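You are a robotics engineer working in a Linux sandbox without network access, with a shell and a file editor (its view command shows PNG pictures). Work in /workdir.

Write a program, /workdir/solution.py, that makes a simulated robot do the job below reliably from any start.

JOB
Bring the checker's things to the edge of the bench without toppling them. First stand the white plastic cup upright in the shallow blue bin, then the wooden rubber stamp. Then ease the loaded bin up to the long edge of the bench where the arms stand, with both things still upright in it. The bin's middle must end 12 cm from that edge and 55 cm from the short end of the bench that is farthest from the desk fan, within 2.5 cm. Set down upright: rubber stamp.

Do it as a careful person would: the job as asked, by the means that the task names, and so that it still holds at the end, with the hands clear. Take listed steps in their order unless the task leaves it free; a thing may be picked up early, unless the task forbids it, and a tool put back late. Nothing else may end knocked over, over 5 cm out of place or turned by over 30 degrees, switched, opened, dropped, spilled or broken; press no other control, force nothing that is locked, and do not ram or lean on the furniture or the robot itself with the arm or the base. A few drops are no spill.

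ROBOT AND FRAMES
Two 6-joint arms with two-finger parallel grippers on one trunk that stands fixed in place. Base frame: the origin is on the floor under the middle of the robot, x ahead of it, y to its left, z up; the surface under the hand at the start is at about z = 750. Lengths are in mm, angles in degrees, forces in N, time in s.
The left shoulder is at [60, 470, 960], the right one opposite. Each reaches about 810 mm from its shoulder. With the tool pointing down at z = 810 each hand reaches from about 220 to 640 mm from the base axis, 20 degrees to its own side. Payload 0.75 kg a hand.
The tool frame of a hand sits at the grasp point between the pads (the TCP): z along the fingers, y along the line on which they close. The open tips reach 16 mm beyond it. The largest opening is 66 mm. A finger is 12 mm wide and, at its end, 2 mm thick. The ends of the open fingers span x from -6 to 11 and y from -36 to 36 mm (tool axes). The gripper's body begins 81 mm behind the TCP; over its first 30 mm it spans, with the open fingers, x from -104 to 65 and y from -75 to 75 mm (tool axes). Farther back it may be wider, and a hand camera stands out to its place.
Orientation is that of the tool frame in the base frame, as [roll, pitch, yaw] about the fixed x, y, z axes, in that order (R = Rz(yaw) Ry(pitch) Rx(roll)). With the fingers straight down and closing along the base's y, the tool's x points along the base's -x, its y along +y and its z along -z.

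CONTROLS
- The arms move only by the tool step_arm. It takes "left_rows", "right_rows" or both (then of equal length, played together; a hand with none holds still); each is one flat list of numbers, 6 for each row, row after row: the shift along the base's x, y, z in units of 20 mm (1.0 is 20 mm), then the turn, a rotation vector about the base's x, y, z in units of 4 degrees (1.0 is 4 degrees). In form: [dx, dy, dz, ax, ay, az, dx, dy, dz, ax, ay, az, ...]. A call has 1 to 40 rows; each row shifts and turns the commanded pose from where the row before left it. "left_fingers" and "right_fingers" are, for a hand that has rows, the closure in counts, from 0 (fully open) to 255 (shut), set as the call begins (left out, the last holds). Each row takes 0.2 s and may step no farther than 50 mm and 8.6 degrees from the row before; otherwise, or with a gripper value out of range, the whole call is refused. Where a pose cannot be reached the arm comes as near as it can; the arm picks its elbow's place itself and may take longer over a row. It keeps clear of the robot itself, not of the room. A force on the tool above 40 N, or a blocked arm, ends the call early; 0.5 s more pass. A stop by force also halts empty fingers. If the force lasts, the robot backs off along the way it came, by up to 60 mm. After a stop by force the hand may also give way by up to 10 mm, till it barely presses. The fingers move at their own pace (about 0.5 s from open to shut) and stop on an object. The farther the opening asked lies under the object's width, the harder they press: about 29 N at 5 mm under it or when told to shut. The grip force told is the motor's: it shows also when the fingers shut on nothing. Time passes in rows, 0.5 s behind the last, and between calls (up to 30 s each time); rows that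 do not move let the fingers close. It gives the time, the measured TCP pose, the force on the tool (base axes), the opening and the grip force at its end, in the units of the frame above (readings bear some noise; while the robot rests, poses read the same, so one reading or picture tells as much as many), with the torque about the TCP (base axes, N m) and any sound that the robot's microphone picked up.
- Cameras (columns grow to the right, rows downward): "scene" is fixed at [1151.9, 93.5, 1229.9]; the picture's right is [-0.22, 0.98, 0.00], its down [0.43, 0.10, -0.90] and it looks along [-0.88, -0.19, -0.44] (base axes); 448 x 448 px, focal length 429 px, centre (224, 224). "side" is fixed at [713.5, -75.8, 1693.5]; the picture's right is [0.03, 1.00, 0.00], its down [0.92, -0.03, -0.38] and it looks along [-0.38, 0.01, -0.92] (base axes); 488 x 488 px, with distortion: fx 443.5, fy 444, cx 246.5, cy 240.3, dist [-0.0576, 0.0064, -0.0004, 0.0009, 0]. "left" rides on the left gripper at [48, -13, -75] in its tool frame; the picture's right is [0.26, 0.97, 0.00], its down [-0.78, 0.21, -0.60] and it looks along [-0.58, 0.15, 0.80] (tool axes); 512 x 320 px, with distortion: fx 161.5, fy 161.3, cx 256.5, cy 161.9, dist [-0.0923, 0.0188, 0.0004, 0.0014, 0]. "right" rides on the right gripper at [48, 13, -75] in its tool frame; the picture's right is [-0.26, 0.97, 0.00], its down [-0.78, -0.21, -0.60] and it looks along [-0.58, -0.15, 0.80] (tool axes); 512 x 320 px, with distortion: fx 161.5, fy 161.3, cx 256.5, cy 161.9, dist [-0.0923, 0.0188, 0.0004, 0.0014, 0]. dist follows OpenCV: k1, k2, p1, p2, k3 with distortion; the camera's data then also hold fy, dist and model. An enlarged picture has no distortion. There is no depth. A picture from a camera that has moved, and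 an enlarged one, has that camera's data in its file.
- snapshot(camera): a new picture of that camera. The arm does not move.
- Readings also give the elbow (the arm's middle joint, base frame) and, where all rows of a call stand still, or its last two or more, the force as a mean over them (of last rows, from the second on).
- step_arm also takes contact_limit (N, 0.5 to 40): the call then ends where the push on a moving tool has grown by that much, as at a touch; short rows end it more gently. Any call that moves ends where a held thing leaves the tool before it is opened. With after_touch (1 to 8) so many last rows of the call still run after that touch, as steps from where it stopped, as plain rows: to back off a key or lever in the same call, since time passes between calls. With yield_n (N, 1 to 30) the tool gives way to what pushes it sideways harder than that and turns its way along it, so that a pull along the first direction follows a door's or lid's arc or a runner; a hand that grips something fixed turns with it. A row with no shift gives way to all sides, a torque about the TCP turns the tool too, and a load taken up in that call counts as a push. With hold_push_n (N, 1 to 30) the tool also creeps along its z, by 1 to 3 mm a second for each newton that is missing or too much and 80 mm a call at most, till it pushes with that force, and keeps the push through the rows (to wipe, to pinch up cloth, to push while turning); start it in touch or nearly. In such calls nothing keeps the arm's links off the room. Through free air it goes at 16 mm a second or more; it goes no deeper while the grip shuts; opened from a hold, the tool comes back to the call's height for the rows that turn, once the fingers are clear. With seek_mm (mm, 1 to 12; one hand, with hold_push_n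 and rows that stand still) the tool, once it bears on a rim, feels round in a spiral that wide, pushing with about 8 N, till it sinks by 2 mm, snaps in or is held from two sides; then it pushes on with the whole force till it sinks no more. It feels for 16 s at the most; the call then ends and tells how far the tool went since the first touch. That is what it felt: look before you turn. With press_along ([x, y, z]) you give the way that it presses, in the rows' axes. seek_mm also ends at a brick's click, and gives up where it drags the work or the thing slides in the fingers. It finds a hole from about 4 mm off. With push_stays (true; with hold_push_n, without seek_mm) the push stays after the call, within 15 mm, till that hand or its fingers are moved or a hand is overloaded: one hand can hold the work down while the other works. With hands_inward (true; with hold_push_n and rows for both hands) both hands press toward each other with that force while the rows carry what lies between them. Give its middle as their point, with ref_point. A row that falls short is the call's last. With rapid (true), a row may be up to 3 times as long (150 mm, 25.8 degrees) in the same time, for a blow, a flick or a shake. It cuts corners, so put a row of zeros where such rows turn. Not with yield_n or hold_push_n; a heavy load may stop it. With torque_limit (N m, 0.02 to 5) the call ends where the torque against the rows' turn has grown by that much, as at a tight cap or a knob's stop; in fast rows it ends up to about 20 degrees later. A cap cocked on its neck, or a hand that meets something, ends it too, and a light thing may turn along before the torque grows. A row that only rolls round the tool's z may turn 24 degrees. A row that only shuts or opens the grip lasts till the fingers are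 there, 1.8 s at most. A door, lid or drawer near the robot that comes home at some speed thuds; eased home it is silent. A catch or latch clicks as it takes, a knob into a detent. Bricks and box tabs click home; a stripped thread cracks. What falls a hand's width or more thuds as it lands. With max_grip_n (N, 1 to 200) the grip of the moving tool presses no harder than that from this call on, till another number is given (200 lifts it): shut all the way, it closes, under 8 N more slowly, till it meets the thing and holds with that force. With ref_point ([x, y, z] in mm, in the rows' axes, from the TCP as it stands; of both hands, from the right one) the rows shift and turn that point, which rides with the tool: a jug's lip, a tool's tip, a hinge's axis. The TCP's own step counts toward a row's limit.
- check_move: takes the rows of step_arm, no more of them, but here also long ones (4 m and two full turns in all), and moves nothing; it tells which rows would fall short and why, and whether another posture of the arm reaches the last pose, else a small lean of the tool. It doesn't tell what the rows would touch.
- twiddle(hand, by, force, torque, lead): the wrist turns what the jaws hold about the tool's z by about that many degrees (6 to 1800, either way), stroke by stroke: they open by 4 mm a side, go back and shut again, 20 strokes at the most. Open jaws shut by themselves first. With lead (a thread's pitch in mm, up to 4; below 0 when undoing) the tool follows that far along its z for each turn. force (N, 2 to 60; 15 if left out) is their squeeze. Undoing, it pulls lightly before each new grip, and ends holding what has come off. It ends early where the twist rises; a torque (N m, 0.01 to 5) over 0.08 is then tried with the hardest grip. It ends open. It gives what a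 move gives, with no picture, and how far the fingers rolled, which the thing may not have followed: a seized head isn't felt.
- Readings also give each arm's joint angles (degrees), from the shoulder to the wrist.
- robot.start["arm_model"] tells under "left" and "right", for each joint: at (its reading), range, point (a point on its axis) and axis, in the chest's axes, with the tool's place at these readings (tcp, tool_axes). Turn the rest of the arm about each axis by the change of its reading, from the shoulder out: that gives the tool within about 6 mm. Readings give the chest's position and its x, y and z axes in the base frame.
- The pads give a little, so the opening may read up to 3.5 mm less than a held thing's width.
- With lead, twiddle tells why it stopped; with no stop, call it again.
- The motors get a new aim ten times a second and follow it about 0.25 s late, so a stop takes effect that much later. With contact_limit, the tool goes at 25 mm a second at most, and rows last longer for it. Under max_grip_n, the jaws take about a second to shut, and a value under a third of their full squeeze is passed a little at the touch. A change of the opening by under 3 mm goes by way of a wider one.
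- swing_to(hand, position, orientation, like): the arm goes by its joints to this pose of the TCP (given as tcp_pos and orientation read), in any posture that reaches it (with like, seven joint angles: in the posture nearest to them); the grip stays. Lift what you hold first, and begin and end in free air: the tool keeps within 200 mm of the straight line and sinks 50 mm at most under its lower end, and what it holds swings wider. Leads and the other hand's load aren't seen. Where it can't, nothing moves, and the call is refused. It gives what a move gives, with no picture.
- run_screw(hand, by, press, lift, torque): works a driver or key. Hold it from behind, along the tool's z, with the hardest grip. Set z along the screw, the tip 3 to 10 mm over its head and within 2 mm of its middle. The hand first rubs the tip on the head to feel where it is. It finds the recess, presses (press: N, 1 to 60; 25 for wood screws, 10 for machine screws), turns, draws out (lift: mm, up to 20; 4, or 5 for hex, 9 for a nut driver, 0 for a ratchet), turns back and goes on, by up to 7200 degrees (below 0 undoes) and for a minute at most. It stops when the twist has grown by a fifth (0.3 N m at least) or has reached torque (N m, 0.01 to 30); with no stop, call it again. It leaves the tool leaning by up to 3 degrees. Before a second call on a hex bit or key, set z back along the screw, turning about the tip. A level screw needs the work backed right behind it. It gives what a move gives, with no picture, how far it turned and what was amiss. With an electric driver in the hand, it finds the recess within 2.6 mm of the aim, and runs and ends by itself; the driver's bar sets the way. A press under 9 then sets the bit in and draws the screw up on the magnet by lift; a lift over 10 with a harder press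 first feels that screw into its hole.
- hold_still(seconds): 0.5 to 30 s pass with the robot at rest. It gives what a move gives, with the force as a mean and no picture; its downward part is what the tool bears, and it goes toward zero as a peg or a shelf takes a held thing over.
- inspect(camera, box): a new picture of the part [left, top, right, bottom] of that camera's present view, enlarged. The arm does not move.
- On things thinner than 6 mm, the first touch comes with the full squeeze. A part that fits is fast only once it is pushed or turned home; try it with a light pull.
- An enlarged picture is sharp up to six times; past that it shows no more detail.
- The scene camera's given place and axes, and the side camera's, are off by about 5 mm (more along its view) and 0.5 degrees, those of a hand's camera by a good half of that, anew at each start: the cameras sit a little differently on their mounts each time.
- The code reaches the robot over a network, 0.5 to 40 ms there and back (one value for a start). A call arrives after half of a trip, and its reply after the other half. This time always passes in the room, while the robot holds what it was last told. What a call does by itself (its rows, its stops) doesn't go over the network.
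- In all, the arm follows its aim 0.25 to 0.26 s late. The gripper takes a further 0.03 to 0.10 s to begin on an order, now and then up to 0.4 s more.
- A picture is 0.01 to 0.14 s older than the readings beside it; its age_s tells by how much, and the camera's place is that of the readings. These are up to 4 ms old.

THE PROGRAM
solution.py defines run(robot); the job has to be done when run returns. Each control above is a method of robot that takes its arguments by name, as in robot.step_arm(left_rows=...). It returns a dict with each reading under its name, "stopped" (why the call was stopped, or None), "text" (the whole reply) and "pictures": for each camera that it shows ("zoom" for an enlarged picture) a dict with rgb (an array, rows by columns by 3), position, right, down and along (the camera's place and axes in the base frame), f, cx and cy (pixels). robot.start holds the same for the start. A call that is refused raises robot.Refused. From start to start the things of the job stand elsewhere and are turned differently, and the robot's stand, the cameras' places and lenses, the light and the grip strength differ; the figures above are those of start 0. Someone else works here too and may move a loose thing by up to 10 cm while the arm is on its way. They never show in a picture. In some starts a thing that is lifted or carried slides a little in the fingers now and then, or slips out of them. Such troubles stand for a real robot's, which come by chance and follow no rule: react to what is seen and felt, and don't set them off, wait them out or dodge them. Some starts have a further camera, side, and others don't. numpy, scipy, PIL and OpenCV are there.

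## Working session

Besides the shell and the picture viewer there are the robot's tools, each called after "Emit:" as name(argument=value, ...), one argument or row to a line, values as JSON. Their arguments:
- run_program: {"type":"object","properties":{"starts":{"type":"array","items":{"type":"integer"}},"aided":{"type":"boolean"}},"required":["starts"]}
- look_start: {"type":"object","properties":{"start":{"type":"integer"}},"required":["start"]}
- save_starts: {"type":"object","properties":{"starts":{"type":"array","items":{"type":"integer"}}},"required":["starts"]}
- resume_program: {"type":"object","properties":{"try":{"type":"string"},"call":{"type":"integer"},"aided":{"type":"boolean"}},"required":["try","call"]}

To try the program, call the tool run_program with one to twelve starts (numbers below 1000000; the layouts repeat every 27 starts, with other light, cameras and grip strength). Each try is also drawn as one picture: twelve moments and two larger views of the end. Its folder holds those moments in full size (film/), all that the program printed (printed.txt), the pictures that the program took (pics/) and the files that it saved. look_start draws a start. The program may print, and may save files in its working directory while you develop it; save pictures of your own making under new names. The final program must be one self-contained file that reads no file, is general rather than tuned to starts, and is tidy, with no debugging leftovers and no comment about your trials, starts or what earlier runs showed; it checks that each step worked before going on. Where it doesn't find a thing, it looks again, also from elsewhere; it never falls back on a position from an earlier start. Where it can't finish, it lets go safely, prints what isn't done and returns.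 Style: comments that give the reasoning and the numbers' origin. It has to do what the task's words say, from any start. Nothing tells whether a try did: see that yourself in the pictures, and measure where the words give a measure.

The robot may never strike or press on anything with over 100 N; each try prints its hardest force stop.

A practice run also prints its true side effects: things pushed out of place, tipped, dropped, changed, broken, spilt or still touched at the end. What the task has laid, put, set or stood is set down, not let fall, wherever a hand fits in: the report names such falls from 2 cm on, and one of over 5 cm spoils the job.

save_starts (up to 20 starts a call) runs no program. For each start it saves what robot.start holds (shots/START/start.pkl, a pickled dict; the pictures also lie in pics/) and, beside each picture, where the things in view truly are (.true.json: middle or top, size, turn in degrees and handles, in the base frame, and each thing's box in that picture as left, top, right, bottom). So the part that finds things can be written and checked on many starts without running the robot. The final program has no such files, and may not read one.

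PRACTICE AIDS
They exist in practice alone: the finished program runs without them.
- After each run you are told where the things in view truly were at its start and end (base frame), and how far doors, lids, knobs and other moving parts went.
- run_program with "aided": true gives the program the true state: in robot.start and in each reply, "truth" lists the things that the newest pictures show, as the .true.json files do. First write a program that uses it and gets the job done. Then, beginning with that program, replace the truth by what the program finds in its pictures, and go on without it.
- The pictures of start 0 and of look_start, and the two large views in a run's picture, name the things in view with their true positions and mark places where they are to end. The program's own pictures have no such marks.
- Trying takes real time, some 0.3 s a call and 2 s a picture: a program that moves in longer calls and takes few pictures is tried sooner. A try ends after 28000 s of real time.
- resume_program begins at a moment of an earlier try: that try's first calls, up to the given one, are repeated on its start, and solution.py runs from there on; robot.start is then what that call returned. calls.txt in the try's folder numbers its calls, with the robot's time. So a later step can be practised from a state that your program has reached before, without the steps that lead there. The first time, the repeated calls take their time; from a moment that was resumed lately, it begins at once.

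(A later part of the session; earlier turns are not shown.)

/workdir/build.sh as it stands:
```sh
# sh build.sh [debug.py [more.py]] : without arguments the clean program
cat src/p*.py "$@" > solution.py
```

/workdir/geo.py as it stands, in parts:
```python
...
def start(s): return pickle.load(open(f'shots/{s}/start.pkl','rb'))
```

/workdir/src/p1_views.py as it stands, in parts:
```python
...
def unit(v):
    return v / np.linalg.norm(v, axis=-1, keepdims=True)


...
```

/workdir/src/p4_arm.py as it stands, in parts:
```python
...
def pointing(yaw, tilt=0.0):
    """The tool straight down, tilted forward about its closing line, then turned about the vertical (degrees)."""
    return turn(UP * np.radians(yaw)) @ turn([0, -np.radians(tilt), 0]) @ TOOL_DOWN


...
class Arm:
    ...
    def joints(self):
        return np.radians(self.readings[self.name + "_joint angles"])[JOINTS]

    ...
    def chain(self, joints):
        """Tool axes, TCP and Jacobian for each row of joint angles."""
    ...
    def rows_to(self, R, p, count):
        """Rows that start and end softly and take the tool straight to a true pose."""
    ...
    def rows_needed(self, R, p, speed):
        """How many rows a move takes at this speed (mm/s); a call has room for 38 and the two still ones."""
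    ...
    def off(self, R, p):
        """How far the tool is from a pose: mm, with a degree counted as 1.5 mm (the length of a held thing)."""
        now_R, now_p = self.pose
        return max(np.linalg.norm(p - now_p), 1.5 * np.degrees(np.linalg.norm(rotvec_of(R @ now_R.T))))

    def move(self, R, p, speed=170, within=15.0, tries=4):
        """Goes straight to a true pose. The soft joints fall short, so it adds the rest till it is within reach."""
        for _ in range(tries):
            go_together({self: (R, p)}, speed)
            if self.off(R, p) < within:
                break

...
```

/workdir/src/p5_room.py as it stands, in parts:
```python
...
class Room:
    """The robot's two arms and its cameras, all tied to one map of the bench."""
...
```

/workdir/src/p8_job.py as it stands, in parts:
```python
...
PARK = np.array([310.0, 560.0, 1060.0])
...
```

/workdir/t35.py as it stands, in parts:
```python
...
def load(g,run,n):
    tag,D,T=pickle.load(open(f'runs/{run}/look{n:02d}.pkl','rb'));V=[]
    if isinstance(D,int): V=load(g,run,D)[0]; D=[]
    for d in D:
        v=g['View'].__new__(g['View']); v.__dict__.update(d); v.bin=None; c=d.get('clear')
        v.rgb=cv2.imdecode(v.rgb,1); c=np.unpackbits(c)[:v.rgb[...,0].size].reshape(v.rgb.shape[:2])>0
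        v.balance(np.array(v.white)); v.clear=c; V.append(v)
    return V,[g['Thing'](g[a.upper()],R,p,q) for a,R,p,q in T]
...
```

Emit:
run_program(
  starts=[14,20,3,5,7,8,10,11],
  aided=true,
)

```text
start 14: the program ran to its end; ended at 488 s after 450 calls; force stops 0; side effects: none; picture: runs/049_start14/film.png
truly, at the start (base frame, mm): reject cup middle [321.0, -305.0, 800.0], turned 92.0 degrees; shallow blue bin top [556.0, 31.0, 754.0], turned 180.0 degrees; rubber stamp middle [367.0, 360.0, 788.0], turned -47.0 degrees; shallow bin middle [556.0, 31.0, 789.0], turned 180.0 degrees; bare bench strip top [320.0, 0.0, 750.0], turned 90.0 degrees; dial middle [505.0, 350.0, 798.0], turned to 0.0 degrees (shut 0.0, open 355.0); clockwork timer middle [505.0, 350.0, 767.0], turned -110.0 degrees; batch card middle [520.0, 490.0, 751.0], turned 94.0 degrees; plastic flower middle [723.0, 420.0, 752.0], turned 153.0 degrees; nozzle cap middle [585.0, -265.0, 838.0], turned 65.0 degrees; sponge middle [675.0, 550.0, 766.0]; ink pad middle [545.0, 635.0, 758.0], turned 90.0 degrees; plastic flower middle [766.0, 390.0, 752.0], turned 12.0 degrees; fresh glue bottle middle [585.0, -265.0, 798.0], turned 65.0 degrees; plastic flower middle [786.0, 397.0, 752.0], turned -35.0 degrees; plain toy head middle [808.0, 255.0, 779.0], turned -61.0 degrees
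truly, at the end (base frame, mm): reject cup middle [304.0, 134.0, 804.0], turned 127.0 degrees; shallow blue bin top [315.0, 227.0, 754.0], turned -177.0 degrees; rubber stamp middle [288.0, 314.0, 792.0], turned -133.0 degrees; shallow bin middle [315.0, 227.0, 789.0], turned -177.0 degrees; bare bench strip top [320.0, 0.0, 750.0], turned 90.0 degrees; bench scale tare button middle [529.0, -545.0, 769.0], slid to -0.0 (shut 0.0, open 2.0); batch card middle [520.0, 490.0, 751.0], turned 94.0 degrees; dial middle [505.0, 350.0, 798.0], turned to 0.0 degrees (shut 0.0, open 355.0); ink pad middle [545.0, 635.0, 758.0], turned 90.0 degrees; clockwork timer middle [505.0, 350.0, 767.0], turned -110.0 degrees; desk fan middle [593.0, -814.0, 949.0], turned 155.0 degrees; bench scale middle [615.0, -490.0, 759.0], turned -90.0 degrees; desk fan speed dial middle [623.0, -751.0, 797.0], turned to 0.0 degrees (shut 0.0, open 120.0)
truly, parts that move: dial turns from 0 (shut) to 355 (open) degrees: 0 at the start, 0 to 0 on the way, 0 at the end; bench scale tare button slides from 0 (shut) to 2 (open) mm: -0 at the start, -0 to -0 on the way, -0 at the end; desk fan vanes turns from 0 (shut) to 180 (open) degrees: 0 at the start, 0 to 0 on the way, 0 at the end; desk fan speed dial turns from 0 (shut) to 120 (open) degrees: 0 at the start, 0 to 0 on the way, 0 at the end
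Looking again: the stamp is not in the grip
LAY None; LAY None; LAY 28.0; Done: cup and stamp stand in the bin at its place.
goal [315.  227.4] bin [315.7 228.5]
j4 76 j5 8 j6 155

start 20: the program ran to its end; ended at 803 s after 801 calls; force stops 0; side effects: stamp was dropped, not set down; rubber stamp was let fall 6 cm into its place; picture: runs/049_start20/film.png
truly, at the start (base frame, mm): reject cup middle [298.0, -392.0, 800.0], turned -86.0 degrees; shallow blue bin top [625.0, -111.0, 754.0], turned -180.0 degrees; rubber stamp middle [439.0, 181.0, 788.0], turned 116.0 degrees; shallow bin middle [625.0, -111.0, 789.0], turned -180.0 degrees; bare bench strip top [370.0, -150.0, 750.0], turned 90.0 degrees; dial middle [555.0, 200.0, 798.0], turned to 0.0 degrees (shut 0.0, open 355.0); clockwork timer middle [555.0, 200.0, 767.0], turned -110.0 degrees; nozzle cap middle [635.0, -415.0, 838.0], turned 65.0 degrees; batch card middle [570.0, 340.0, 751.0], turned 94.0 degrees; fresh glue bottle middle [635.0, -415.0, 798.0], turned 65.0 degrees
truly, at the end (base frame, mm): reject cup middle [301.0, 171.0, 804.0], turned -76.0 degrees; shallow blue bin top [354.0, 81.0, 754.0], turned 176.0 degrees; rubber stamp middle [307.0, 18.0, 792.0], turned -31.0 degrees; shallow bin middle [354.0, 81.0, 789.0], turned 176.0 degrees; bare bench strip top [370.0, -150.0, 750.0], turned 90.0 degrees; nozzle cap middle [635.0, -415.0, 838.0], turned 65.0 degrees; ink pad middle [595.0, 485.0, 758.0], turned 90.0 degrees
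truly, parts that move: dial turns from 0 (shut) to 355 (open) degrees: 0 at the start, 0 to 0 on the way, 0 at the end; bench scale tare button slides from 0 (shut) to 2 (open) mm: -0 at the start, -0 to -0 on the way, -0 at the end
Looking again: the stamp is not in the grip
LAY None; Looking again: there is no way to set the cup down
LAY None; LAY None; LAY None; Looking again: there is no way to set the cup down
LAY None; LAY None; LAY 52.0; Done: cup and stamp stand in the bin at its place.
goal [359.9  79.6] bin [355.9  85.2]
j4 82 j5 12 j6 148

start 3: the program ran to its end; ended at 538 s after 481 calls; force stops 0; side effects: none; picture: runs/049_start3/film.png
truly, at the start (base frame, mm): reject cup middle [299.0, -192.0, 800.0], turned -3.0 degrees; shallow blue bin top [578.0, -143.0, 754.0], turned -180.0 degrees; rubber stamp middle [340.0, 204.0, 788.0], turned 15.0 degrees; shallow bin middle [578.0, -143.0, 789.0], turned -180.0 degrees; bare bench strip top [370.0, -150.0, 750.0], turned 90.0 degrees; dial middle [555.0, 200.0, 798.0], turned to 0.0 degrees (shut 0.0, open 355.0); clockwork timer middle [555.0, 200.0, 767.0], turned -110.0 degrees; nozzle cap middle [635.0, -415.0, 838.0], turned 65.0 degrees; fresh glue bottle middle [635.0, -415.0, 798.0], turned 65.0 degrees; batch card middle [570.0, 340.0, 751.0], turned 94.0 degrees; nozzle cap middle [700.0, -470.0, 838.0], turned 115.0 degrees
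truly, at the end (base frame, mm): reject cup middle [339.0, -10.0, 804.0], turned -20.0 degrees; shallow blue bin top [357.0, 81.0, 754.0], turned 179.0 degrees; rubber stamp middle [316.0, 124.0, 792.0], turned -151.0 degrees; shallow bin middle [357.0, 81.0, 789.0], turned 179.0 degrees; bare bench strip top [370.0, -150.0, 750.0], turned 90.0 degrees; bench scale tare button middle [579.0, -695.0, 769.0], slid to -0.0 (shut 0.0, open 2.0); nozzle cap middle [635.0, -415.0, 838.0], turned 65.0 degrees; ink pad middle [595.0, 485.0, 758.0], turned 90.0 degrees
truly, parts that move: dial turns from 0 (shut) to 355 (open) degrees: 0 at the start, 0 to 0 on the way, 0 at the end; bench scale tare button slides from 0 (shut) to 2 (open) mm: -0 at the start, -0 to -0 on the way, -0 at the end
Looking again: the stamp is not in the grip
LAY None; LAY None; LAY 28.0; Done: cup and stamp stand in the bin at its place.
goal [361.3  77.4] bin [358.9  81. ]
j4 54 j5 35 j6 165

start 5: the program ran to its end; ended at 328 s after 279 calls; force stops 0; side effects: stamp tipped; stamp was dropped, not set down; rubber stamp was let fall 11 cm into its place; picture: runs/049_start5/film.png
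truly, at the start (base frame, mm): reject cup middle [330.0, -339.0, 800.0], turned 129.0 degrees; shallow blue bin top [653.0, -225.0, 754.0], turned 180.0 degrees; rubber stamp middle [357.0, 139.0, 788.0], turned 91.0 degrees; shallow bin middle [653.0, -225.0, 789.0], turned 180.0 degrees; bare bench strip top [370.0, -250.0, 750.0], turned 90.0 degrees; dial middle [555.0, 100.0, 798.0], turned to 0.0 degrees (shut 0.0, open 355.0); nozzle cap middle [635.0, -515.0, 838.0], turned 65.0 degrees; clockwork timer middle [555.0, 100.0, 767.0], turned -110.0 degrees; fresh glue bottle middle [635.0, -515.0, 798.0], turned 65.0 degrees
truly, at the end (base frame, mm): reject cup middle [389.0, -315.0, 804.0], turned 165.0 degrees; shallow blue bin top [409.0, -226.0, 754.0], turned 178.0 degrees; rubber stamp middle [460.0, -178.0, 777.0], turned -123.0 degrees; shallow bin middle [409.0, -226.0, 789.0], turned 178.0 degrees; bare bench strip top [370.0, -250.0, 750.0], turned 90.0 degrees; nozzle cap middle [635.0, -515.0, 838.0], turned 65.0 degrees; fresh glue bottle middle [635.0, -515.0, 798.0], turned 65.0 degrees
truly, parts that move: dial turns from 0 (shut) to 355 (open) degrees: 0 at the start, 0 to 0 on the way, 0 at the end
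Looking again: the stamp is not in the grip
LAY None; LAY None; LAY None; LAY None; LAY None; Looking again: no hand reaches into the bin
LAY None; Looking again: no hand reaches into the bin
LAY None; Looking again: no hand reaches into the bin
LAY None; Looking again: no hand reaches into the bin
LAY None; Looking again: no hand reaches into the bin
LAY None; Looking again: no hand reaches into the bin
LAY None; Looking again: no hand reaches into the bin
Not done: the stamp does not stand in the bin; the bin is not at its place; the end state could not be checked (no hand reaches into the bin)
goal [358.4 -23.4] bin [ 407.8 -226.1]
j4 52 j5 23 j6 102

start 7: the program ran to its end; ended at 502 s after 439 calls; force stops 0; side effects: stamp was dropped, not set down; rubber stamp was let fall 12 cm into its place; picture: runs/049_start7/film.png
truly, at the start (base frame, mm): reject cup middle [348.0, -407.0, 800.0], turned 71.0 degrees; shallow blue bin top [583.0, -116.0, 754.0], turned 180.0 degrees; rubber stamp middle [346.0, 29.0, 788.0], turned -156.0 degrees; shallow bin middle [583.0, -116.0, 789.0], turned 180.0 degrees; bare bench strip top [320.0, -150.0, 750.0], turned 90.0 degrees; dial middle [505.0, 200.0, 798.0], turned to 0.0 degrees (shut 0.0, open 355.0); clockwork timer middle [505.0, 200.0, 767.0], turned -110.0 degrees; nozzle cap middle [585.0, -415.0, 838.0], turned 65.0 degrees; fresh glue bottle middle [585.0, -415.0, 798.0], turned 65.0 degrees; batch card middle [520.0, 340.0, 751.0], turned 94.0 degrees; fresh glue bottle middle [650.0, -470.0, 798.0], turned 115.0 degrees
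truly, at the end (base frame, mm): reject cup middle [294.0, -13.0, 804.0], turned 109.0 degrees; shallow blue bin top [314.0, 77.0, 754.0], turned 178.0 degrees; rubber stamp middle [275.0, 119.0, 792.0], turned -46.0 degrees; shallow bin middle [314.0, 77.0, 789.0], turned 178.0 degrees; bare bench strip top [320.0, -150.0, 750.0], turned 90.0 degrees; nozzle cap middle [585.0, -415.0, 838.0], turned 65.0 degrees; bench scale tare button middle [529.0, -695.0, 769.0], slid to -0.0 (shut 0.0, open 2.0); ink pad middle [545.0, 485.0, 758.0], turned 90.0 degrees; nozzle cap middle [650.0, -470.0, 838.0], turned 115.0 degrees; fresh glue bottle middle [585.0, -415.0, 798.0], turned 65.0 degrees; batch card middle [520.0, 340.0, 751.0], turned 94.0 degrees; bench scale middle [615.0, -640.0, 759.0], turned -90.0 degrees
truly, parts that move: dial turns from 0 (shut) to 355 (open) degrees: 0 at the start, 0 to 0 on the way, 0 at the end; bench scale tare button slides from 0 (shut) to 2 (open) mm: -0 at the start, -0 to -0 on the way, -0 at the end
Looking again: the stamp is not in the grip
LAY None; LAY None; LAY 52.0; Done: cup and stamp stand in the bin at its place.
goal [311.6  75.6] bin [312.4  78.1]
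j4 51 j5 19 j6 158

start 8: the program ran to its end; ended at 224 s after 191 calls; force stops 16, the hardest at 40 N; side effects: stamp tipped; stamp was dropped, not set down; rubber stamp was let fall 12 cm into its place; picture: runs/049_start8/film.png
truly, at the start (base frame, mm): reject cup middle [294.0, -189.0, 800.0], turned -74.0 degrees; shallow blue bin top [611.0, -108.0, 754.0], turned 180.0 degrees; rubber stamp middle [359.0, 264.0, 788.0], turned 83.0 degrees; shallow bin middle [611.0, -108.0, 789.0], turned 180.0 degrees; bare bench strip top [370.0, -100.0, 750.0], turned 90.0 degrees; nozzle cap middle [635.0, -365.0, 838.0], turned 65.0 degrees; fresh glue bottle middle [635.0, -365.0, 798.0], turned 65.0 degrees; dial middle [555.0, 250.0, 798.0], turned to 0.0 degrees (shut 0.0, open 355.0); clockwork timer middle [555.0, 250.0, 767.0], turned -110.0 degrees; nozzle cap middle [700.0, -420.0, 838.0], turned 115.0 degrees
truly, at the end (base frame, mm): reject cup middle [634.0, -197.0, 804.0], turned -60.0 degrees; shallow blue bin top [611.0, -108.0, 754.0], turned -180.0 degrees; rubber stamp middle [638.0, -50.0, 769.0], turned -92.0 degrees; shallow bin middle [611.0, -108.0, 789.0], turned -180.0 degrees; bare bench strip top [370.0, -100.0, 750.0], turned 90.0 degrees; nozzle cap middle [635.0, -365.0, 838.0], turned 65.0 degrees; fresh glue bottle middle [635.0, -365.0, 798.0], turned 65.0 degrees; nozzle cap middle [700.0, -420.0, 838.0], turned 115.0 degrees; tyre bag middle [793.0, -312.0, 775.0]; fresh glue bottle middle [700.0, -420.0, 798.0], turned 115.0 degrees; flask lid middle [893.0, -195.0, 947.0], turned 90.0 degrees; vacuum flask middle [893.0, -195.0, 850.0], turned 90.0 degrees; plain toy head middle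 [865.0, -7.0, 781.0], turned -90.0 degrees; plain toy head middle [875.0, -38.0, 769.0], turned 123.0 degrees; dial middle [555.0, 250.0, 798.0], turned to 0.0 degrees (shut 0.0, open 355.0); plain toy head middle [884.0, -22.0, 778.0], turned -147.0 degrees
truly, parts that move: dial turns from 0 (shut) to 355 (open) degrees: 0 at the start, 0 to 0 on the way, 0 at the end; bench scale tare button slides from 0 (shut) to 2 (open) mm: -0 at the start, -0 to -0 on the way, -0 at the end
Looking again: the stamp is not in the grip
Looking again: a move was stopped: stopped in row 3 (right hand): the force on the tool passed its limit at 40 N (the readings are from after the stop); the commanded pose is now the measured one
Looking again: a move was stopped: stopped in row 2 (right hand): the force on the tool passed its limit at 40 N (the readings are from after the stop); the commanded pose is now the measured one
Looking again: a move was stopped: stopped in row 3 (right hand): the force on the tool passed its limit at 40 N (the readings are from after the stop); the commanded pose is now the measured one
Looking again: a move was stopped: stopped in row 3 (right hand): the force on the tool passed its limit at 40 N (the readings are from after the stop); the commanded pose is now the measured one
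Looking again: a move was stopped: stopped in row 3 (right hand): the force on the tool passed its limit at 40 N (the readings are from after the stop); the commanded pose is now the measured one
Looking again: a move was stopped: stopped in row 3 (right hand): the force on the tool passed its limit at 40 N (the readings are from after the stop); the commanded pose is now the measured one
Looking again: a move was stopped: stopped in row 3 (right hand): the force on the tool passed its limit at 40 N (the readings are from after the stop); the commanded pose is now the measured one
The hands may not be clear: a move was stopped: stopped in row 2 (right hand): the force on the tool passed its limit at 40 N (the readings are from after the stop); the commanded pose is now the measured one
Not done: the stamp does not stand in the bin; the bin is not at its place; the end state could not be checked (a move was stopped: stopped in row 3 (right hand): the force on the tool passed its limit at 40 N (the readings are from after the stop); the commanded pose is now the measured one)
goal [355.3 126.7] bin [ 610.1 -104.5]
j4 57 j5 16 j6 103

start 10: the program ran to its end; ended at 452 s after 435 calls; force stops 0; side effects: stamp was dropped, not set down; rubber stamp was let fall 6 cm into its place; picture: runs/049_start10/film.png
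truly, at the start (base frame, mm): reject cup middle [296.0, -191.0, 800.0], turned 1.0 degrees; shallow blue bin top [509.0, -31.0, 754.0], turned -180.0 degrees; rubber stamp middle [366.0, 191.0, 788.0], turned 119.0 degrees; shallow bin middle [509.0, -31.0, 789.0], turned -180.0 degrees; bare bench strip top [370.0, -50.0, 750.0], turned 90.0 degrees; nozzle cap middle [635.0, -315.0, 838.0], turned 65.0 degrees; dial middle [555.0, 300.0, 798.0], turned to 0.0 degrees (shut 0.0, open 355.0); fresh glue bottle middle [635.0, -315.0, 798.0], turned 65.0 degrees; clockwork timer middle [555.0, 300.0, 767.0], turned -110.0 degrees; nozzle cap middle [700.0, -370.0, 838.0], turned 115.0 degrees; fresh glue bottle middle [700.0, -370.0, 798.0], turned 115.0 degrees
truly, at the end (base frame, mm): reject cup middle [341.0, 92.0, 804.0], turned 13.0 degrees; shallow blue bin top [358.0, 179.0, 754.0], turned 179.0 degrees; rubber stamp middle [339.0, 224.0, 792.0], turned 151.0 degrees; shallow bin middle [358.0, 179.0, 789.0], turned 179.0 degrees; bare bench strip top [370.0, -50.0, 750.0], turned 90.0 degrees; bench scale tare button middle [579.0, -595.0, 769.0], slid to -0.0 (shut 0.0, open 2.0); batch card middle [570.0, 440.0, 751.0], turned 94.0 degrees; ink pad middle [595.0, 585.0, 758.0], turned 90.0 degrees; dial middle [555.0, 300.0, 798.0], turned to 0.0 degrees (shut 0.0, open 355.0)
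truly, parts that move: dial turns from 0 (shut) to 355 (open) degrees: 0 at the start, 0 to 0 on the way, 0 at the end; bench scale tare button slides from 0 (shut) to 2 (open) mm: -0 at the start, -0 to -0 on the way, -0 at the end; desk fan vanes turns from 0 (shut) to 180 (open) degrees: 0 at the start, 0 to 0 on the way, 0 at the end
Looking again: the stamp is not in the grip
LAY None; LAY 28.0; Done: cup and stamp stand in the bin at its place.
goal [362.9 176.2] bin [362. 179.]
j4 52 j5 8 j6 152

start 11: the program ran to its end; ended at 481 s after 497 calls; force stops 0; side effects: none; picture: runs/049_start11/film.png
truly, at the start (base frame, mm): reject cup middle [415.0, -338.0, 800.0], turned 39.0 degrees; shallow blue bin top [547.0, -68.0, 754.0], turned -180.0 degrees; rubber stamp middle [384.0, 29.0, 788.0], turned -65.0 degrees; shallow bin middle [547.0, -68.0, 789.0], turned -180.0 degrees; bare bench strip top [370.0, -150.0, 750.0], turned 90.0 degrees; nozzle cap middle [635.0, -415.0, 838.0], turned 65.0 degrees; fresh glue bottle middle [635.0, -415.0, 798.0], turned 65.0 degrees; dial middle [555.0, 200.0, 798.0], turned to 0.0 degrees (shut 0.0, open 355.0); clockwork timer middle [555.0, 200.0, 767.0], turned -110.0 degrees
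truly, at the end (base frame, mm): reject cup middle [343.0, 164.0, 804.0], turned 108.0 degrees; shallow blue bin top [362.0, 76.0, 754.0], turned -180.0 degrees; rubber stamp middle [319.0, 7.0, 792.0], turned -102.0 degrees; shallow bin middle [362.0, 76.0, 789.0], turned -180.0 degrees; bare bench strip top [370.0, -150.0, 750.0], turned 90.0 degrees; nozzle cap middle [635.0, -415.0, 838.0], turned 65.0 degrees; ink pad middle [595.0, 485.0, 758.0], turned 90.0 degrees
truly, parts that move: dial turns from 0 (shut) to 355 (open) degrees: 0 at the start, 0 to 0 on the way, 0 at the end; bench scale tare button slides from 0 (shut) to 2 (open) mm: -0 at the start, -0 to -0 on the way, -0 at the end
Looking again: the stamp is not in the grip
LAY None; LAY 52.0; Done: cup and stamp stand in the bin at its place.
goal [359.4  72.4] bin [362.1  73.9]
j4 58 j5 18 j6 147
```

```bash
cd /workdir; grep -v " reg \|edge\|fan" runs/049_start8/log.txt | cut -c1-150 | tail -48 | head -30; tail -24 runs/049_start8/force.txt; tail -24 runs/049_start8/calls.txt | cut -c1-80
```

```text
 251 look 34 ok cup [ 630.8 -195.1  754. ] tilt 0.0 yaw -0.0 q 0.95;
 253  move right [337.4  54.8 847.8] [ 0.3 -0.3 -0.8] [ 0.2 -0.1 -0.1]
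 255 look 35 ok stamp [334.3  50.2 750. ] tilt 0.0 yaw 62.8 q 0.82;
 258  move right [336.5  54.  791.8] [-0.4  0.6 -0.7] [-0.2  0.2  0.1]
 261 look 36 ok stamp [335.3  51.  750. ] tilt 0.0 yaw 61.1 q 0.82;
 263 take True 23.8 31.5
 266  move right [336.   54.7 816.1] [-0.3  0.2 -3.6] [-0.4  0.7  0.1]
 269 look 37 hand stamp [334.3  51.5 771.5] tilt 0.0 yaw 60.8 q 0.72;
 269   held [16.8 -0.8 37.6] [-19.   -0.1 -54.1] gap 23.7 slid 0.35 low 771.26
 271  move right [336.   54.7 911.1] [4.  5.2 0.1] [-0.  -0.1 -0.3]
 273 look 38 hand stamp [339.4  57.6 870. ] tilt 0.8 yaw 60.3 q 0.71;
 273   held [16.1 -0.7 37.9] [-18.3  -0.1 -54.3] gap 23.7 slid 0.59 low 869.4
 273 lift True
 278  move right [ 572.8 -127.   915. ] [-0.3 -2.  -4.7] [-0.3  0.4 -0.2]
 280 look 39 hand stamp [ 569.  -132.2  869. ] tilt 1.1 yaw 17.5 q 0.64;
 280   held [16.5 -1.8 37.7] [-19.3   0.3 -54. ] gap 22.3 slid 0.72 low 868.2
 281 look 40 ok bin [ 610.1 -104.5  750. ] tilt 0.0 yaw 0.2 q 0.76;
 281 look 41 ok bin [ 610.2 -104.4  750. ] tilt 0.0 yaw 0.2 q 0.76;
 282 look 42 ok cup [ 630.6 -195.7  754. ] tilt 0.0 yaw -1.5 q 0.93;
 284  move right [ 576.  -100.5  902. ] [ 0.5  1.8 -0.3] [ 0.  -0.4  0.4]
 286 TROUBLE the stamp is not in the grip
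 289  move right [575.1 -99.2 948.7] [-9.8 -7.5 -2.2] [ 0.1 -0.2 -0.2]
 290 STOPPED stopped in row 5 (right hand): the force on the tool passed its limit at 40 N (the readings are from after the stop); the commanded pose 
 291 STOPPED stopped in row 3 (right hand): the force on the tool passed its limit at 40 N (the readings are from after the stop); the commanded pose 
 291 TROUBLE a move was stopped: stopped in row 3 (right hand): the force on the tool passed its limit at 40 N (the readings are from after the stop);
 291 STOPPED stopped in row 2 (right hand): the force on the tool passed its limit at 40 N (the readings are from after the stop); the commanded pose 
 292 STOPPED stopped in row 2 (right hand): the force on the tool passed its limit at 40 N (the readings are from after the stop); the commanded pose 
 292 TROUBLE a move was stopped: stopped in row 2 (right hand): the force on the tool passed its limit at 40 N (the readings are from after the stop);
 293 STOPPED stopped in row 2 (right hand): the force on the tool passed its limit at 40 N (the readings are from after the stop); the commanded pose 
 293 STOPPED stopped in row 3 (right hand): the force on the tool passed its limit at 40 N (the readings are from after the stop); the commanded pose 
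right 575 -22.7 -17.7 -3.5
right 601 -10.2 -7.0 0.4
right 601 18.2 12.5 -1.2
right 601 2.7 1.4 -4.4
right 601 2.4 1.1 -4.2
right 601 -13.7 -9.9 -2.5
right 602 -2.2 -1.5 0.2
right 601 26.2 19.8 12.6
right 601 8.8 7.1 2.4
left 413 -1.3 -2.2 -4.3
left 413 -1.8 -0.1 -1.6
left 412 -4.4 -1.9 -6.4
left 411 -1.0 0.0 -1.2
left 411 -2.4 -1.4 -3.3
left 410 -3.0 -1.4 -4.3
left 410 2.0 -1.0 0.2
left 410 -1.2 -1.1 -1.8
left 410 -2.4 -0.4 -1.7
left 410 -1.7 -1.3 -1.2
left 410 -2.8 -1.2 -4.5
left 410 -2.5 0.3 -3.2
left 402 0.6 -2.0 5.9
right 601 25.1 18.6 10.9
right 602 2.3 2.7 1.8
168 193.4 s snapshot
169 196.1 s step_arm
170 198.0 s step_arm
171 199.5 s step_arm
172 200.8 s step_arm
173 202.8 s step_arm
174 205.1 s step_arm
175 206.8 s step_arm
176 208.2 s step_arm
177 209.1 s step_arm
178 209.9 s step_arm
179 210.8 s step_arm
180 211.8 s step_arm
181 212.7 s step_arm
182 213.7 s step_arm
183 214.7 s step_arm
184 216.6 s step_arm
185 217.4 s step_arm
186 218.5 s step_arm
187 219.6 s step_arm
188 220.6 s step_arm
189 222.3 s step_arm
190 223.2 s step_arm
191 224.1 s step_arm
```

View /workdir/runs/049_start8/film.png

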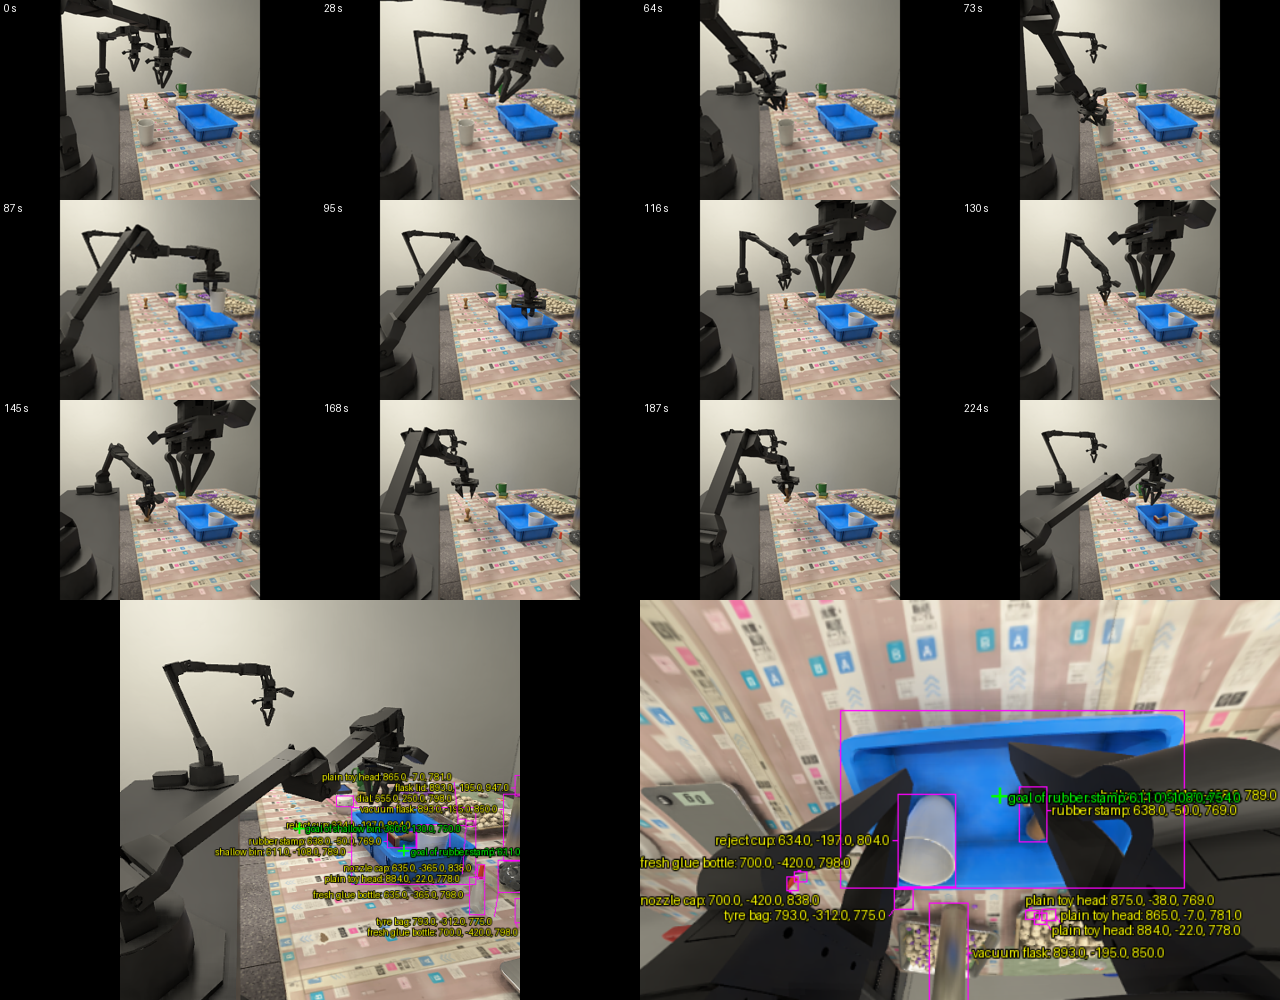

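```bash
cd /workdir; cat > t53.py <<'E'

def run(robot):
    np.set_printoptions(precision=1,suppress=True)
    r=robot.start; print(r['right_tcp_pos'],r['right_orientation'],r['right_joint angles'])
    p=np.array(r['right_tcp_pos']); sh=np.array([60,-470,960.])
    d=unit(sh-p); d[2]=0
    try:
        r=robot.swing_to(hand='right',position=(p+60*d).tolist(),orientation=r['right_orientation'],like=r['right_joint angles'])
        print(r['text'][:900])
    except robot.Refused as e: print('refused',e)
E
sh build.sh t53.py
```

```text
(no output)
```

Emit:
resume_program(
  try="049_start8",
  call=176,
)

```text
start 8: the program ran to its end; ended at 210 s after 1 calls; force stops 3, the hardest at 40 N; side effects: stamp was dropped, not set down; rubber stamp was let fall 10 cm into its place; picture: runs/050_start8/film.png
truly, at the start (base frame, mm): reject cup middle [294.0, -189.0, 800.0], turned -74.0 degrees; shallow blue bin top [611.0, -108.0, 754.0], turned 180.0 degrees; rubber stamp middle [359.0, 264.0, 788.0], turned 83.0 degrees; shallow bin middle [611.0, -108.0, 789.0], turned 180.0 degrees; bare bench strip top [370.0, -100.0, 750.0], turned 90.0 degrees; nozzle cap middle [635.0, -365.0, 838.0], turned 65.0 degrees; fresh glue bottle middle [635.0, -365.0, 798.0], turned 65.0 degrees; dial middle [555.0, 250.0, 798.0], turned to 0.0 degrees (shut 0.0, open 355.0); clockwork timer middle [555.0, 250.0, 767.0], turned -110.0 degrees; nozzle cap middle [700.0, -420.0, 838.0], turned 115.0 degrees
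truly, at the end (base frame, mm): reject cup middle [632.0, -196.0, 804.0], turned -60.0 degrees; shallow blue bin top [610.0, -108.0, 754.0], turned -180.0 degrees; rubber stamp middle [558.0, -89.0, 792.0], turned 27.0 degrees; shallow bin middle [610.0, -108.0, 789.0], turned -180.0 degrees; bare bench strip top [370.0, -100.0, 750.0], turned 90.0 degrees; nozzle cap middle [635.0, -365.0, 838.0], turned 65.0 degrees; fresh glue bottle middle [635.0, -365.0, 798.0], turned 65.0 degrees; flask lid middle [893.0, -195.0, 947.0], turned 90.0 degrees; tyre bag middle [793.0, -312.0, 775.0]; plain toy head middle [865.0, -7.0, 781.0], turned -90.0 degrees; vacuum flask middle [893.0, -195.0, 850.0], turned 90.0 degrees; nozzle cap middle [700.0, -420.0, 838.0], turned 115.0 degrees; plain toy head middle [875.0, -38.0, 769.0], turned 123.0 degrees; plain toy head middle [884.0, -22.0, 778.0], turned -147.0 degrees; plain toy head middle [879.0, 9.0, 785.0], turned -15.0 degrees; plain toy head middle [870.0, 9.0, 766.0], turned -96.0 degrees
truly, parts that move: dial turns from 0 (shut) to 355 (open) degrees: 0 at the start, 0 to 0 on the way, 0 at the end; bench scale tare button slides from 0 (shut) to 2 (open) mm: -0 at the start, -0 to -0 on the way, -0 at the end
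[575.2, -104.8, 946.5] [173.4, 14.1, -169.2] [35.2, 64.3, 0.0, 5.8, 0.3, 94.5, 23.7]
t: 209.8
left_tcp_pos: [316.7, 557.4, 1087.1]
left_orientation: [179.0, 3.1, 178.8]
left_wrist_force: [-1.8, -0.7, -3.2]
left_torque: [0.13, -0.25, 0.01]
left_finger_gap: 51.8
left_finger_force: 0.1
left_joint angles: [-18.9, -18.6, 0.0, 104.1, 0.1, 91.2, -20.1]
left_elbow: [22.4, 457.2, 1263.7]
right_tcp_pos: [568.4, -109.8, 937.1]
right_orientation: [174.7, 11.2, -168.9]
right_wrist_force: [-6.7, -5.0, -4.3]
right_torque: [-0.25, 0.24, -0.05]
right_finger_gap: 51.2
right_finger_force: 0.0
right_joint angles: [35.2, 64.6, 0.0, 6.5, 0.3, 96.6, 23.7]
right_elbow: [301.5, -298.4, 1034.7]
chest position: [-0.0, 0.1, 960.0]
chest axes: [[1.0, 0.0, 0.0], [0.0, 1.0, 0.0], [0.0, 0.0, 1.0]]
stops so far: 3, the hardest at 40 N
stopped (right hand): the force on the tool passed its limit at 40 N (the readings are from after the stop); the commanded pose is now the measured one
```

```bash
cd /workdir; cat > t53.py <<'E'

def run(robot):
    np.set_printoptions(precision=1,suppress=True)
    r=robot.start; sh=np.array([60,-470,960.])
    def show(tag,r): print(tag,r['t'],r['right_tcp_pos'],r['right_joint angles'],r['right_wrist_force'],(r.get('stopped') or '')[:40])
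    show('start',r)
    for tag,step,n,kw in (('slow',2,10,{}),('row45',45,1,{}),('row45x2',45,2,{}),('rapid',100,1,dict(rapid=True))):
        p=np.array(r['right_tcp_pos']); d=sh-p; d[2]=0; d=unit(d)
        r=robot.step_arm(right_rows=(np.r_[d*step/20,0,0,0].tolist())*n+[0]*12,**kw); show(tag,r)
        if r['right_joint angles'][3]>25: break
E
sh build.sh t53.py
```

```text
(no output)
```

Emit:
resume_program(
  try="049_start8",
  call=176,
)

```text
start 8: the program ran to its end; ended at 212 s after 4 calls; force stops 5, the hardest at 40 N; side effects: stamp was dropped, not set down; rubber stamp was let fall 10 cm into its place; picture: runs/051_start8/film.png
truly, at the start (base frame, mm): reject cup middle [294.0, -189.0, 800.0], turned -74.0 degrees; shallow blue bin top [611.0, -108.0, 754.0], turned 180.0 degrees; rubber stamp middle [359.0, 264.0, 788.0], turned 83.0 degrees; shallow bin middle [611.0, -108.0, 789.0], turned 180.0 degrees; bare bench strip top [370.0, -100.0, 750.0], turned 90.0 degrees; nozzle cap middle [635.0, -365.0, 838.0], turned 65.0 degrees; fresh glue bottle middle [635.0, -365.0, 798.0], turned 65.0 degrees; dial middle [555.0, 250.0, 798.0], turned to 0.0 degrees (shut 0.0, open 355.0); clockwork timer middle [555.0, 250.0, 767.0], turned -110.0 degrees; nozzle cap middle [700.0, -420.0, 838.0], turned 115.0 degrees
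truly, at the end (base frame, mm): reject cup middle [632.0, -196.0, 804.0], turned -60.0 degrees; shallow blue bin top [610.0, -108.0, 754.0], turned -180.0 degrees; rubber stamp middle [558.0, -89.0, 792.0], turned 27.0 degrees; shallow bin middle [610.0, -108.0, 789.0], turned -180.0 degrees; bare bench strip top [370.0, -100.0, 750.0], turned 90.0 degrees; nozzle cap middle [635.0, -365.0, 838.0], turned 65.0 degrees; fresh glue bottle middle [635.0, -365.0, 798.0], turned 65.0 degrees; flask lid middle [893.0, -195.0, 947.0], turned 90.0 degrees; tyre bag middle [793.0, -312.0, 775.0]; nozzle cap middle [700.0, -420.0, 838.0], turned 115.0 degrees; plain toy head middle [865.0, -7.0, 781.0], turned -90.0 degrees; vacuum flask middle [893.0, -195.0, 850.0], turned 90.0 degrees; plain toy head middle [875.0, -38.0, 769.0], turned 123.0 degrees; plain toy head middle [884.0, -22.0, 778.0], turned -147.0 degrees; plain toy head middle [879.0, 9.0, 785.0], turned -15.0 degrees; plain toy head middle [870.0, 9.0, 766.0], turned -96.0 degrees
truly, parts that move: dial turns from 0 (shut) to 355 (open) degrees: 0 at the start, 0 to 0 on the way, 0 at the end
start 208.4 [575.2, -104.8, 946.5] [35.2, 64.3, 0.0, 5.8, 0.3, 94.5, 23.7] [18.3, 14.2, 8.7] stopped in row 3 (right hand): the force
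slow 209.3 [571.6, -107.2, 939.5] [35.2, 64.6, 0.0, 6.1, 0.4, 95.6, 23.7] [5.2, 3.6, 0.9] stopped in row 3 (right hand): the force
row45 210.2 [569.2, -108.6, 937.8] [35.2, 64.7, 0.0, 6.1, 0.4, 96.3, 23.7] [5.1, 4.2, 2.0] stopped in row 2 (right hand): the force
row45x2 211.2 [567.3, -110.1, 937.7] [35.2, 64.9, 0.0, 5.8, 0.5, 97.2, 23.7] [20.5, 15.1, 9.4] stopped in row 2 (right hand): the force
rapid 212.0 [565.0, -111.4, 935.2] [35.2, 65.0, 0.0, 5.9, 0.5, 97.9, 23.7] [16.6, 11.9, 7.6] stopped in row 2 (right hand): the force
```

```bash
cd /workdir; python3 - <<'E'
import glob,numpy as np,re,os
rows=[]
for f in sorted(glob.glob('runs/0[2-4]*/force.txt')):
    d=np.array([[float(x) for x in l.split()[1:]] for l in open(f)])
    log=open(os.path.dirname(f)+'/log.txt').read() if os.path.exists(os.path.dirname(f)+'/log.txt') else ''
    rows.append((f.split('/')[1],d[:,0].max(),np.linalg.norm(d[:,1:],axis=1).max().round(),len(re.findall('STOPPED.*force',log))))
print(len(rows))
r=sorted(rows,key=lambda x:-x[1]); print(r[:40]); print([x for x in rows if x[3]])
print(np.histogram([x[1] for x in rows],[500,560,570,580,585,590,595,600,610]))
E
python3 - <<'E'
import pickle
st=pickle.load(open('/workdir/shots/0/start.pkl','rb')); m=st['arm_model']['right']
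for k in m: print(k,m[k])
E
```

```text
93
[('048_start4', np.float64(610.0), np.float64(37.0), 0), ('047_start4', np.float64(609.0), np.float64(38.0), 0), ('048_start2', np.float64(607.0), np.float64(31.0), 0), ('048_start20', np.float64(606.0), np.float64(33.0), 0), ('049_start20', np.float64(606.0), np.float64(36.0), 0), ('047_start6', np.float64(605.0), np.float64(30.0), 0), ('047_start0', np.float64(604.0), np.float64(32.0), 0), ('037_start167', np.float64(603.0), np.float64(30.0), 0), ('048_start181', np.float64(603.0), np.float64(37.0), 1), ('047_start181', np.float64(602.0), np.float64(35.0), 0), ('047_start8', np.float64(602.0), np.float64(32.0), 0), ('048_start6', np.float64(602.0), np.float64(37.0), 1), ('049_start8', np.float64(602.0), np.float64(35.0), 16), ('037_start171', np.float64(601.0), np.float64(35.0), 0), ('038_start171', np.float64(601.0), np.float64(34.0), 0), ('024_start113', np.float64(599.0), np.float64(33.0), 0), ('026_start140', np.float64(599.0), np.float64(35.0), 0), ('047_start2', np.float64(599.0), np.float64(34.0), 0), ('047_start5', np.float64(598.0), np.float64(34.0), 0), ('025_start123', np.float64(595.0), np.float64(31.0), 0), ('024_start112', np.float64(594.0), np.float64(37.0), 0), ('024_start117', np.float64(594.0), np.float64(38.0), 0), ('026_start142', np.float64(594.0), np.float64(33.0), 0), ('026_start135', np.float64(593.0), np.float64(31.0), 0), ('037_start169', np.float64(593.0), np.float64(34.0), 0), ('038_start166', np.float64(593.0), np.float64(38.0), 0), ('039_start184', np.float64(593.0), np.float64(32.0), 0), ('048_start1', np.float64(593.0), np.float64(36.0), 0), ('025_start125', np.float64(591.0), np.float64(33.0), 0), ('038_start157', np.float64(591.0), np.float64(35.0), 0), ('039_start179', np.float64(591.0), np.float64(34.0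), 0), ('047_start7', np.float64(591.0), np.float64(34.0), 0), ('038_start170', np.float64(590.0), np.float64(36.0), 0), ('047_start3', np.float64(590.0), np.float64(35.0), 0), ('039_start178', np.float64(589.0), np.float64(33.0), 0), ('039_start182', np.float64(589.0), np.float64(33.0), 0), ('048_start9', np.float64(589.0), np.float64(34.0), 0), ('024_start129', np.float64(588.0), np.float64(35.0), 0), ('026_start139', np.float64(588.0), np.float64(36.0), 0), ('026_start132', np.float64(587.0), np.float64(32.0), 0)]
[('048_start181', np.float64(603.0), np.float64(37.0), 1), ('048_start6', np.float64(602.0), np.float64(37.0), 1), ('049_start8', np.float64(602.0), np.float64(35.0), 16)]
(array([ 0,  0, 29, 19, 11, 14,  5, 15]), array([500, 560, 570, 580, 585, 590, 595, 600, 610]))
at [51.47, 14.39, 0.0, 76.97, 0.14, 89.38, 51.32]
range [[-175.0, 175.0], [-104.0, 70.0], [0.0, 0.0], [2.0, 178.0], [-175.0, 175.0], [-105.0, 126.0], [-175.0, 175.0]]
point [[60.0, -470.0, -48.1], [60.0, -470.0, 0.0], [60.0, -470.0, 0.0], [142.4, -366.5, 275.8], [267.0, -210.1, 271.0], [329.2, -131.9, 268.7], [328.2, -132.8, 163.9]]
axis [[0.0, 0.0, 1.0], [-0.7822, 0.623, 0.0], [0.0, 0.0, 0.0], [-0.7822, 0.623, 0.0], [0.6228, 0.782, -0.0237], [-0.7822, 0.623, 0.0024], [-0.0099, -0.0087, -0.9999]]
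slides [False, False, False, False, False, False, False]
tcp [327.3, -133.7, 68.9]
tool_axes [[-1.0, -0.0017, 0.0092], [-0.0018, 1.0, -0.0086], [-0.0091, -0.0087, -0.9999]]
```

```bash
cd /workdir; cat > t53.py <<'E'

def run(robot):
    np.set_printoptions(precision=1,suppress=True)
    room=Room(robot)
    for a in room.arms.values():
        o=[b for b in room.arms.values() if b is not a][0]
        o.move(pointing(0),PARK*[1,o.side,1],tries=1)
        out=[]
        for el in (40,30,24,20,16,12,8):
            J=np.radians([-35*a.side,50,el,0,60,-35*a.side]); J[1]=np.radians(62-el/2); J[4]=np.radians(180-10)-J[1]-J[2]
            R,p,_=a.chain(J); R,p=R[0],p[0]
            home=np.array([420,a.side*220,1000.])
            res=[]
            for tgt in ((R,p),(R,p),(pointing(0),home),(pointing(0),home),(pointing(0),home)):
                if tgt[1] is home and a.off(*tgt)<30: break
                st=a.step(**{a.name+'_rows':a.rows_to(*tgt,a.rows_needed(*tgt,150)).ravel().tolist()+[0]*12})
                res.append('%s%.0f/%.0f'%('S' if st else '',np.degrees(a.joints[2]),np.linalg.norm(a.readings[a.name+'_wrist_force'])))
            out.append('%d: '%el+' '.join(res[1:]))
            if a.off(pointing(0),home)>60: out.append('STUCK'); break
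        print(a.name,p.round(),' | '.join(out))
        if out[-1]=='STUCK': break
E
sh build.sh t53.py
```

```text
(no output)
```

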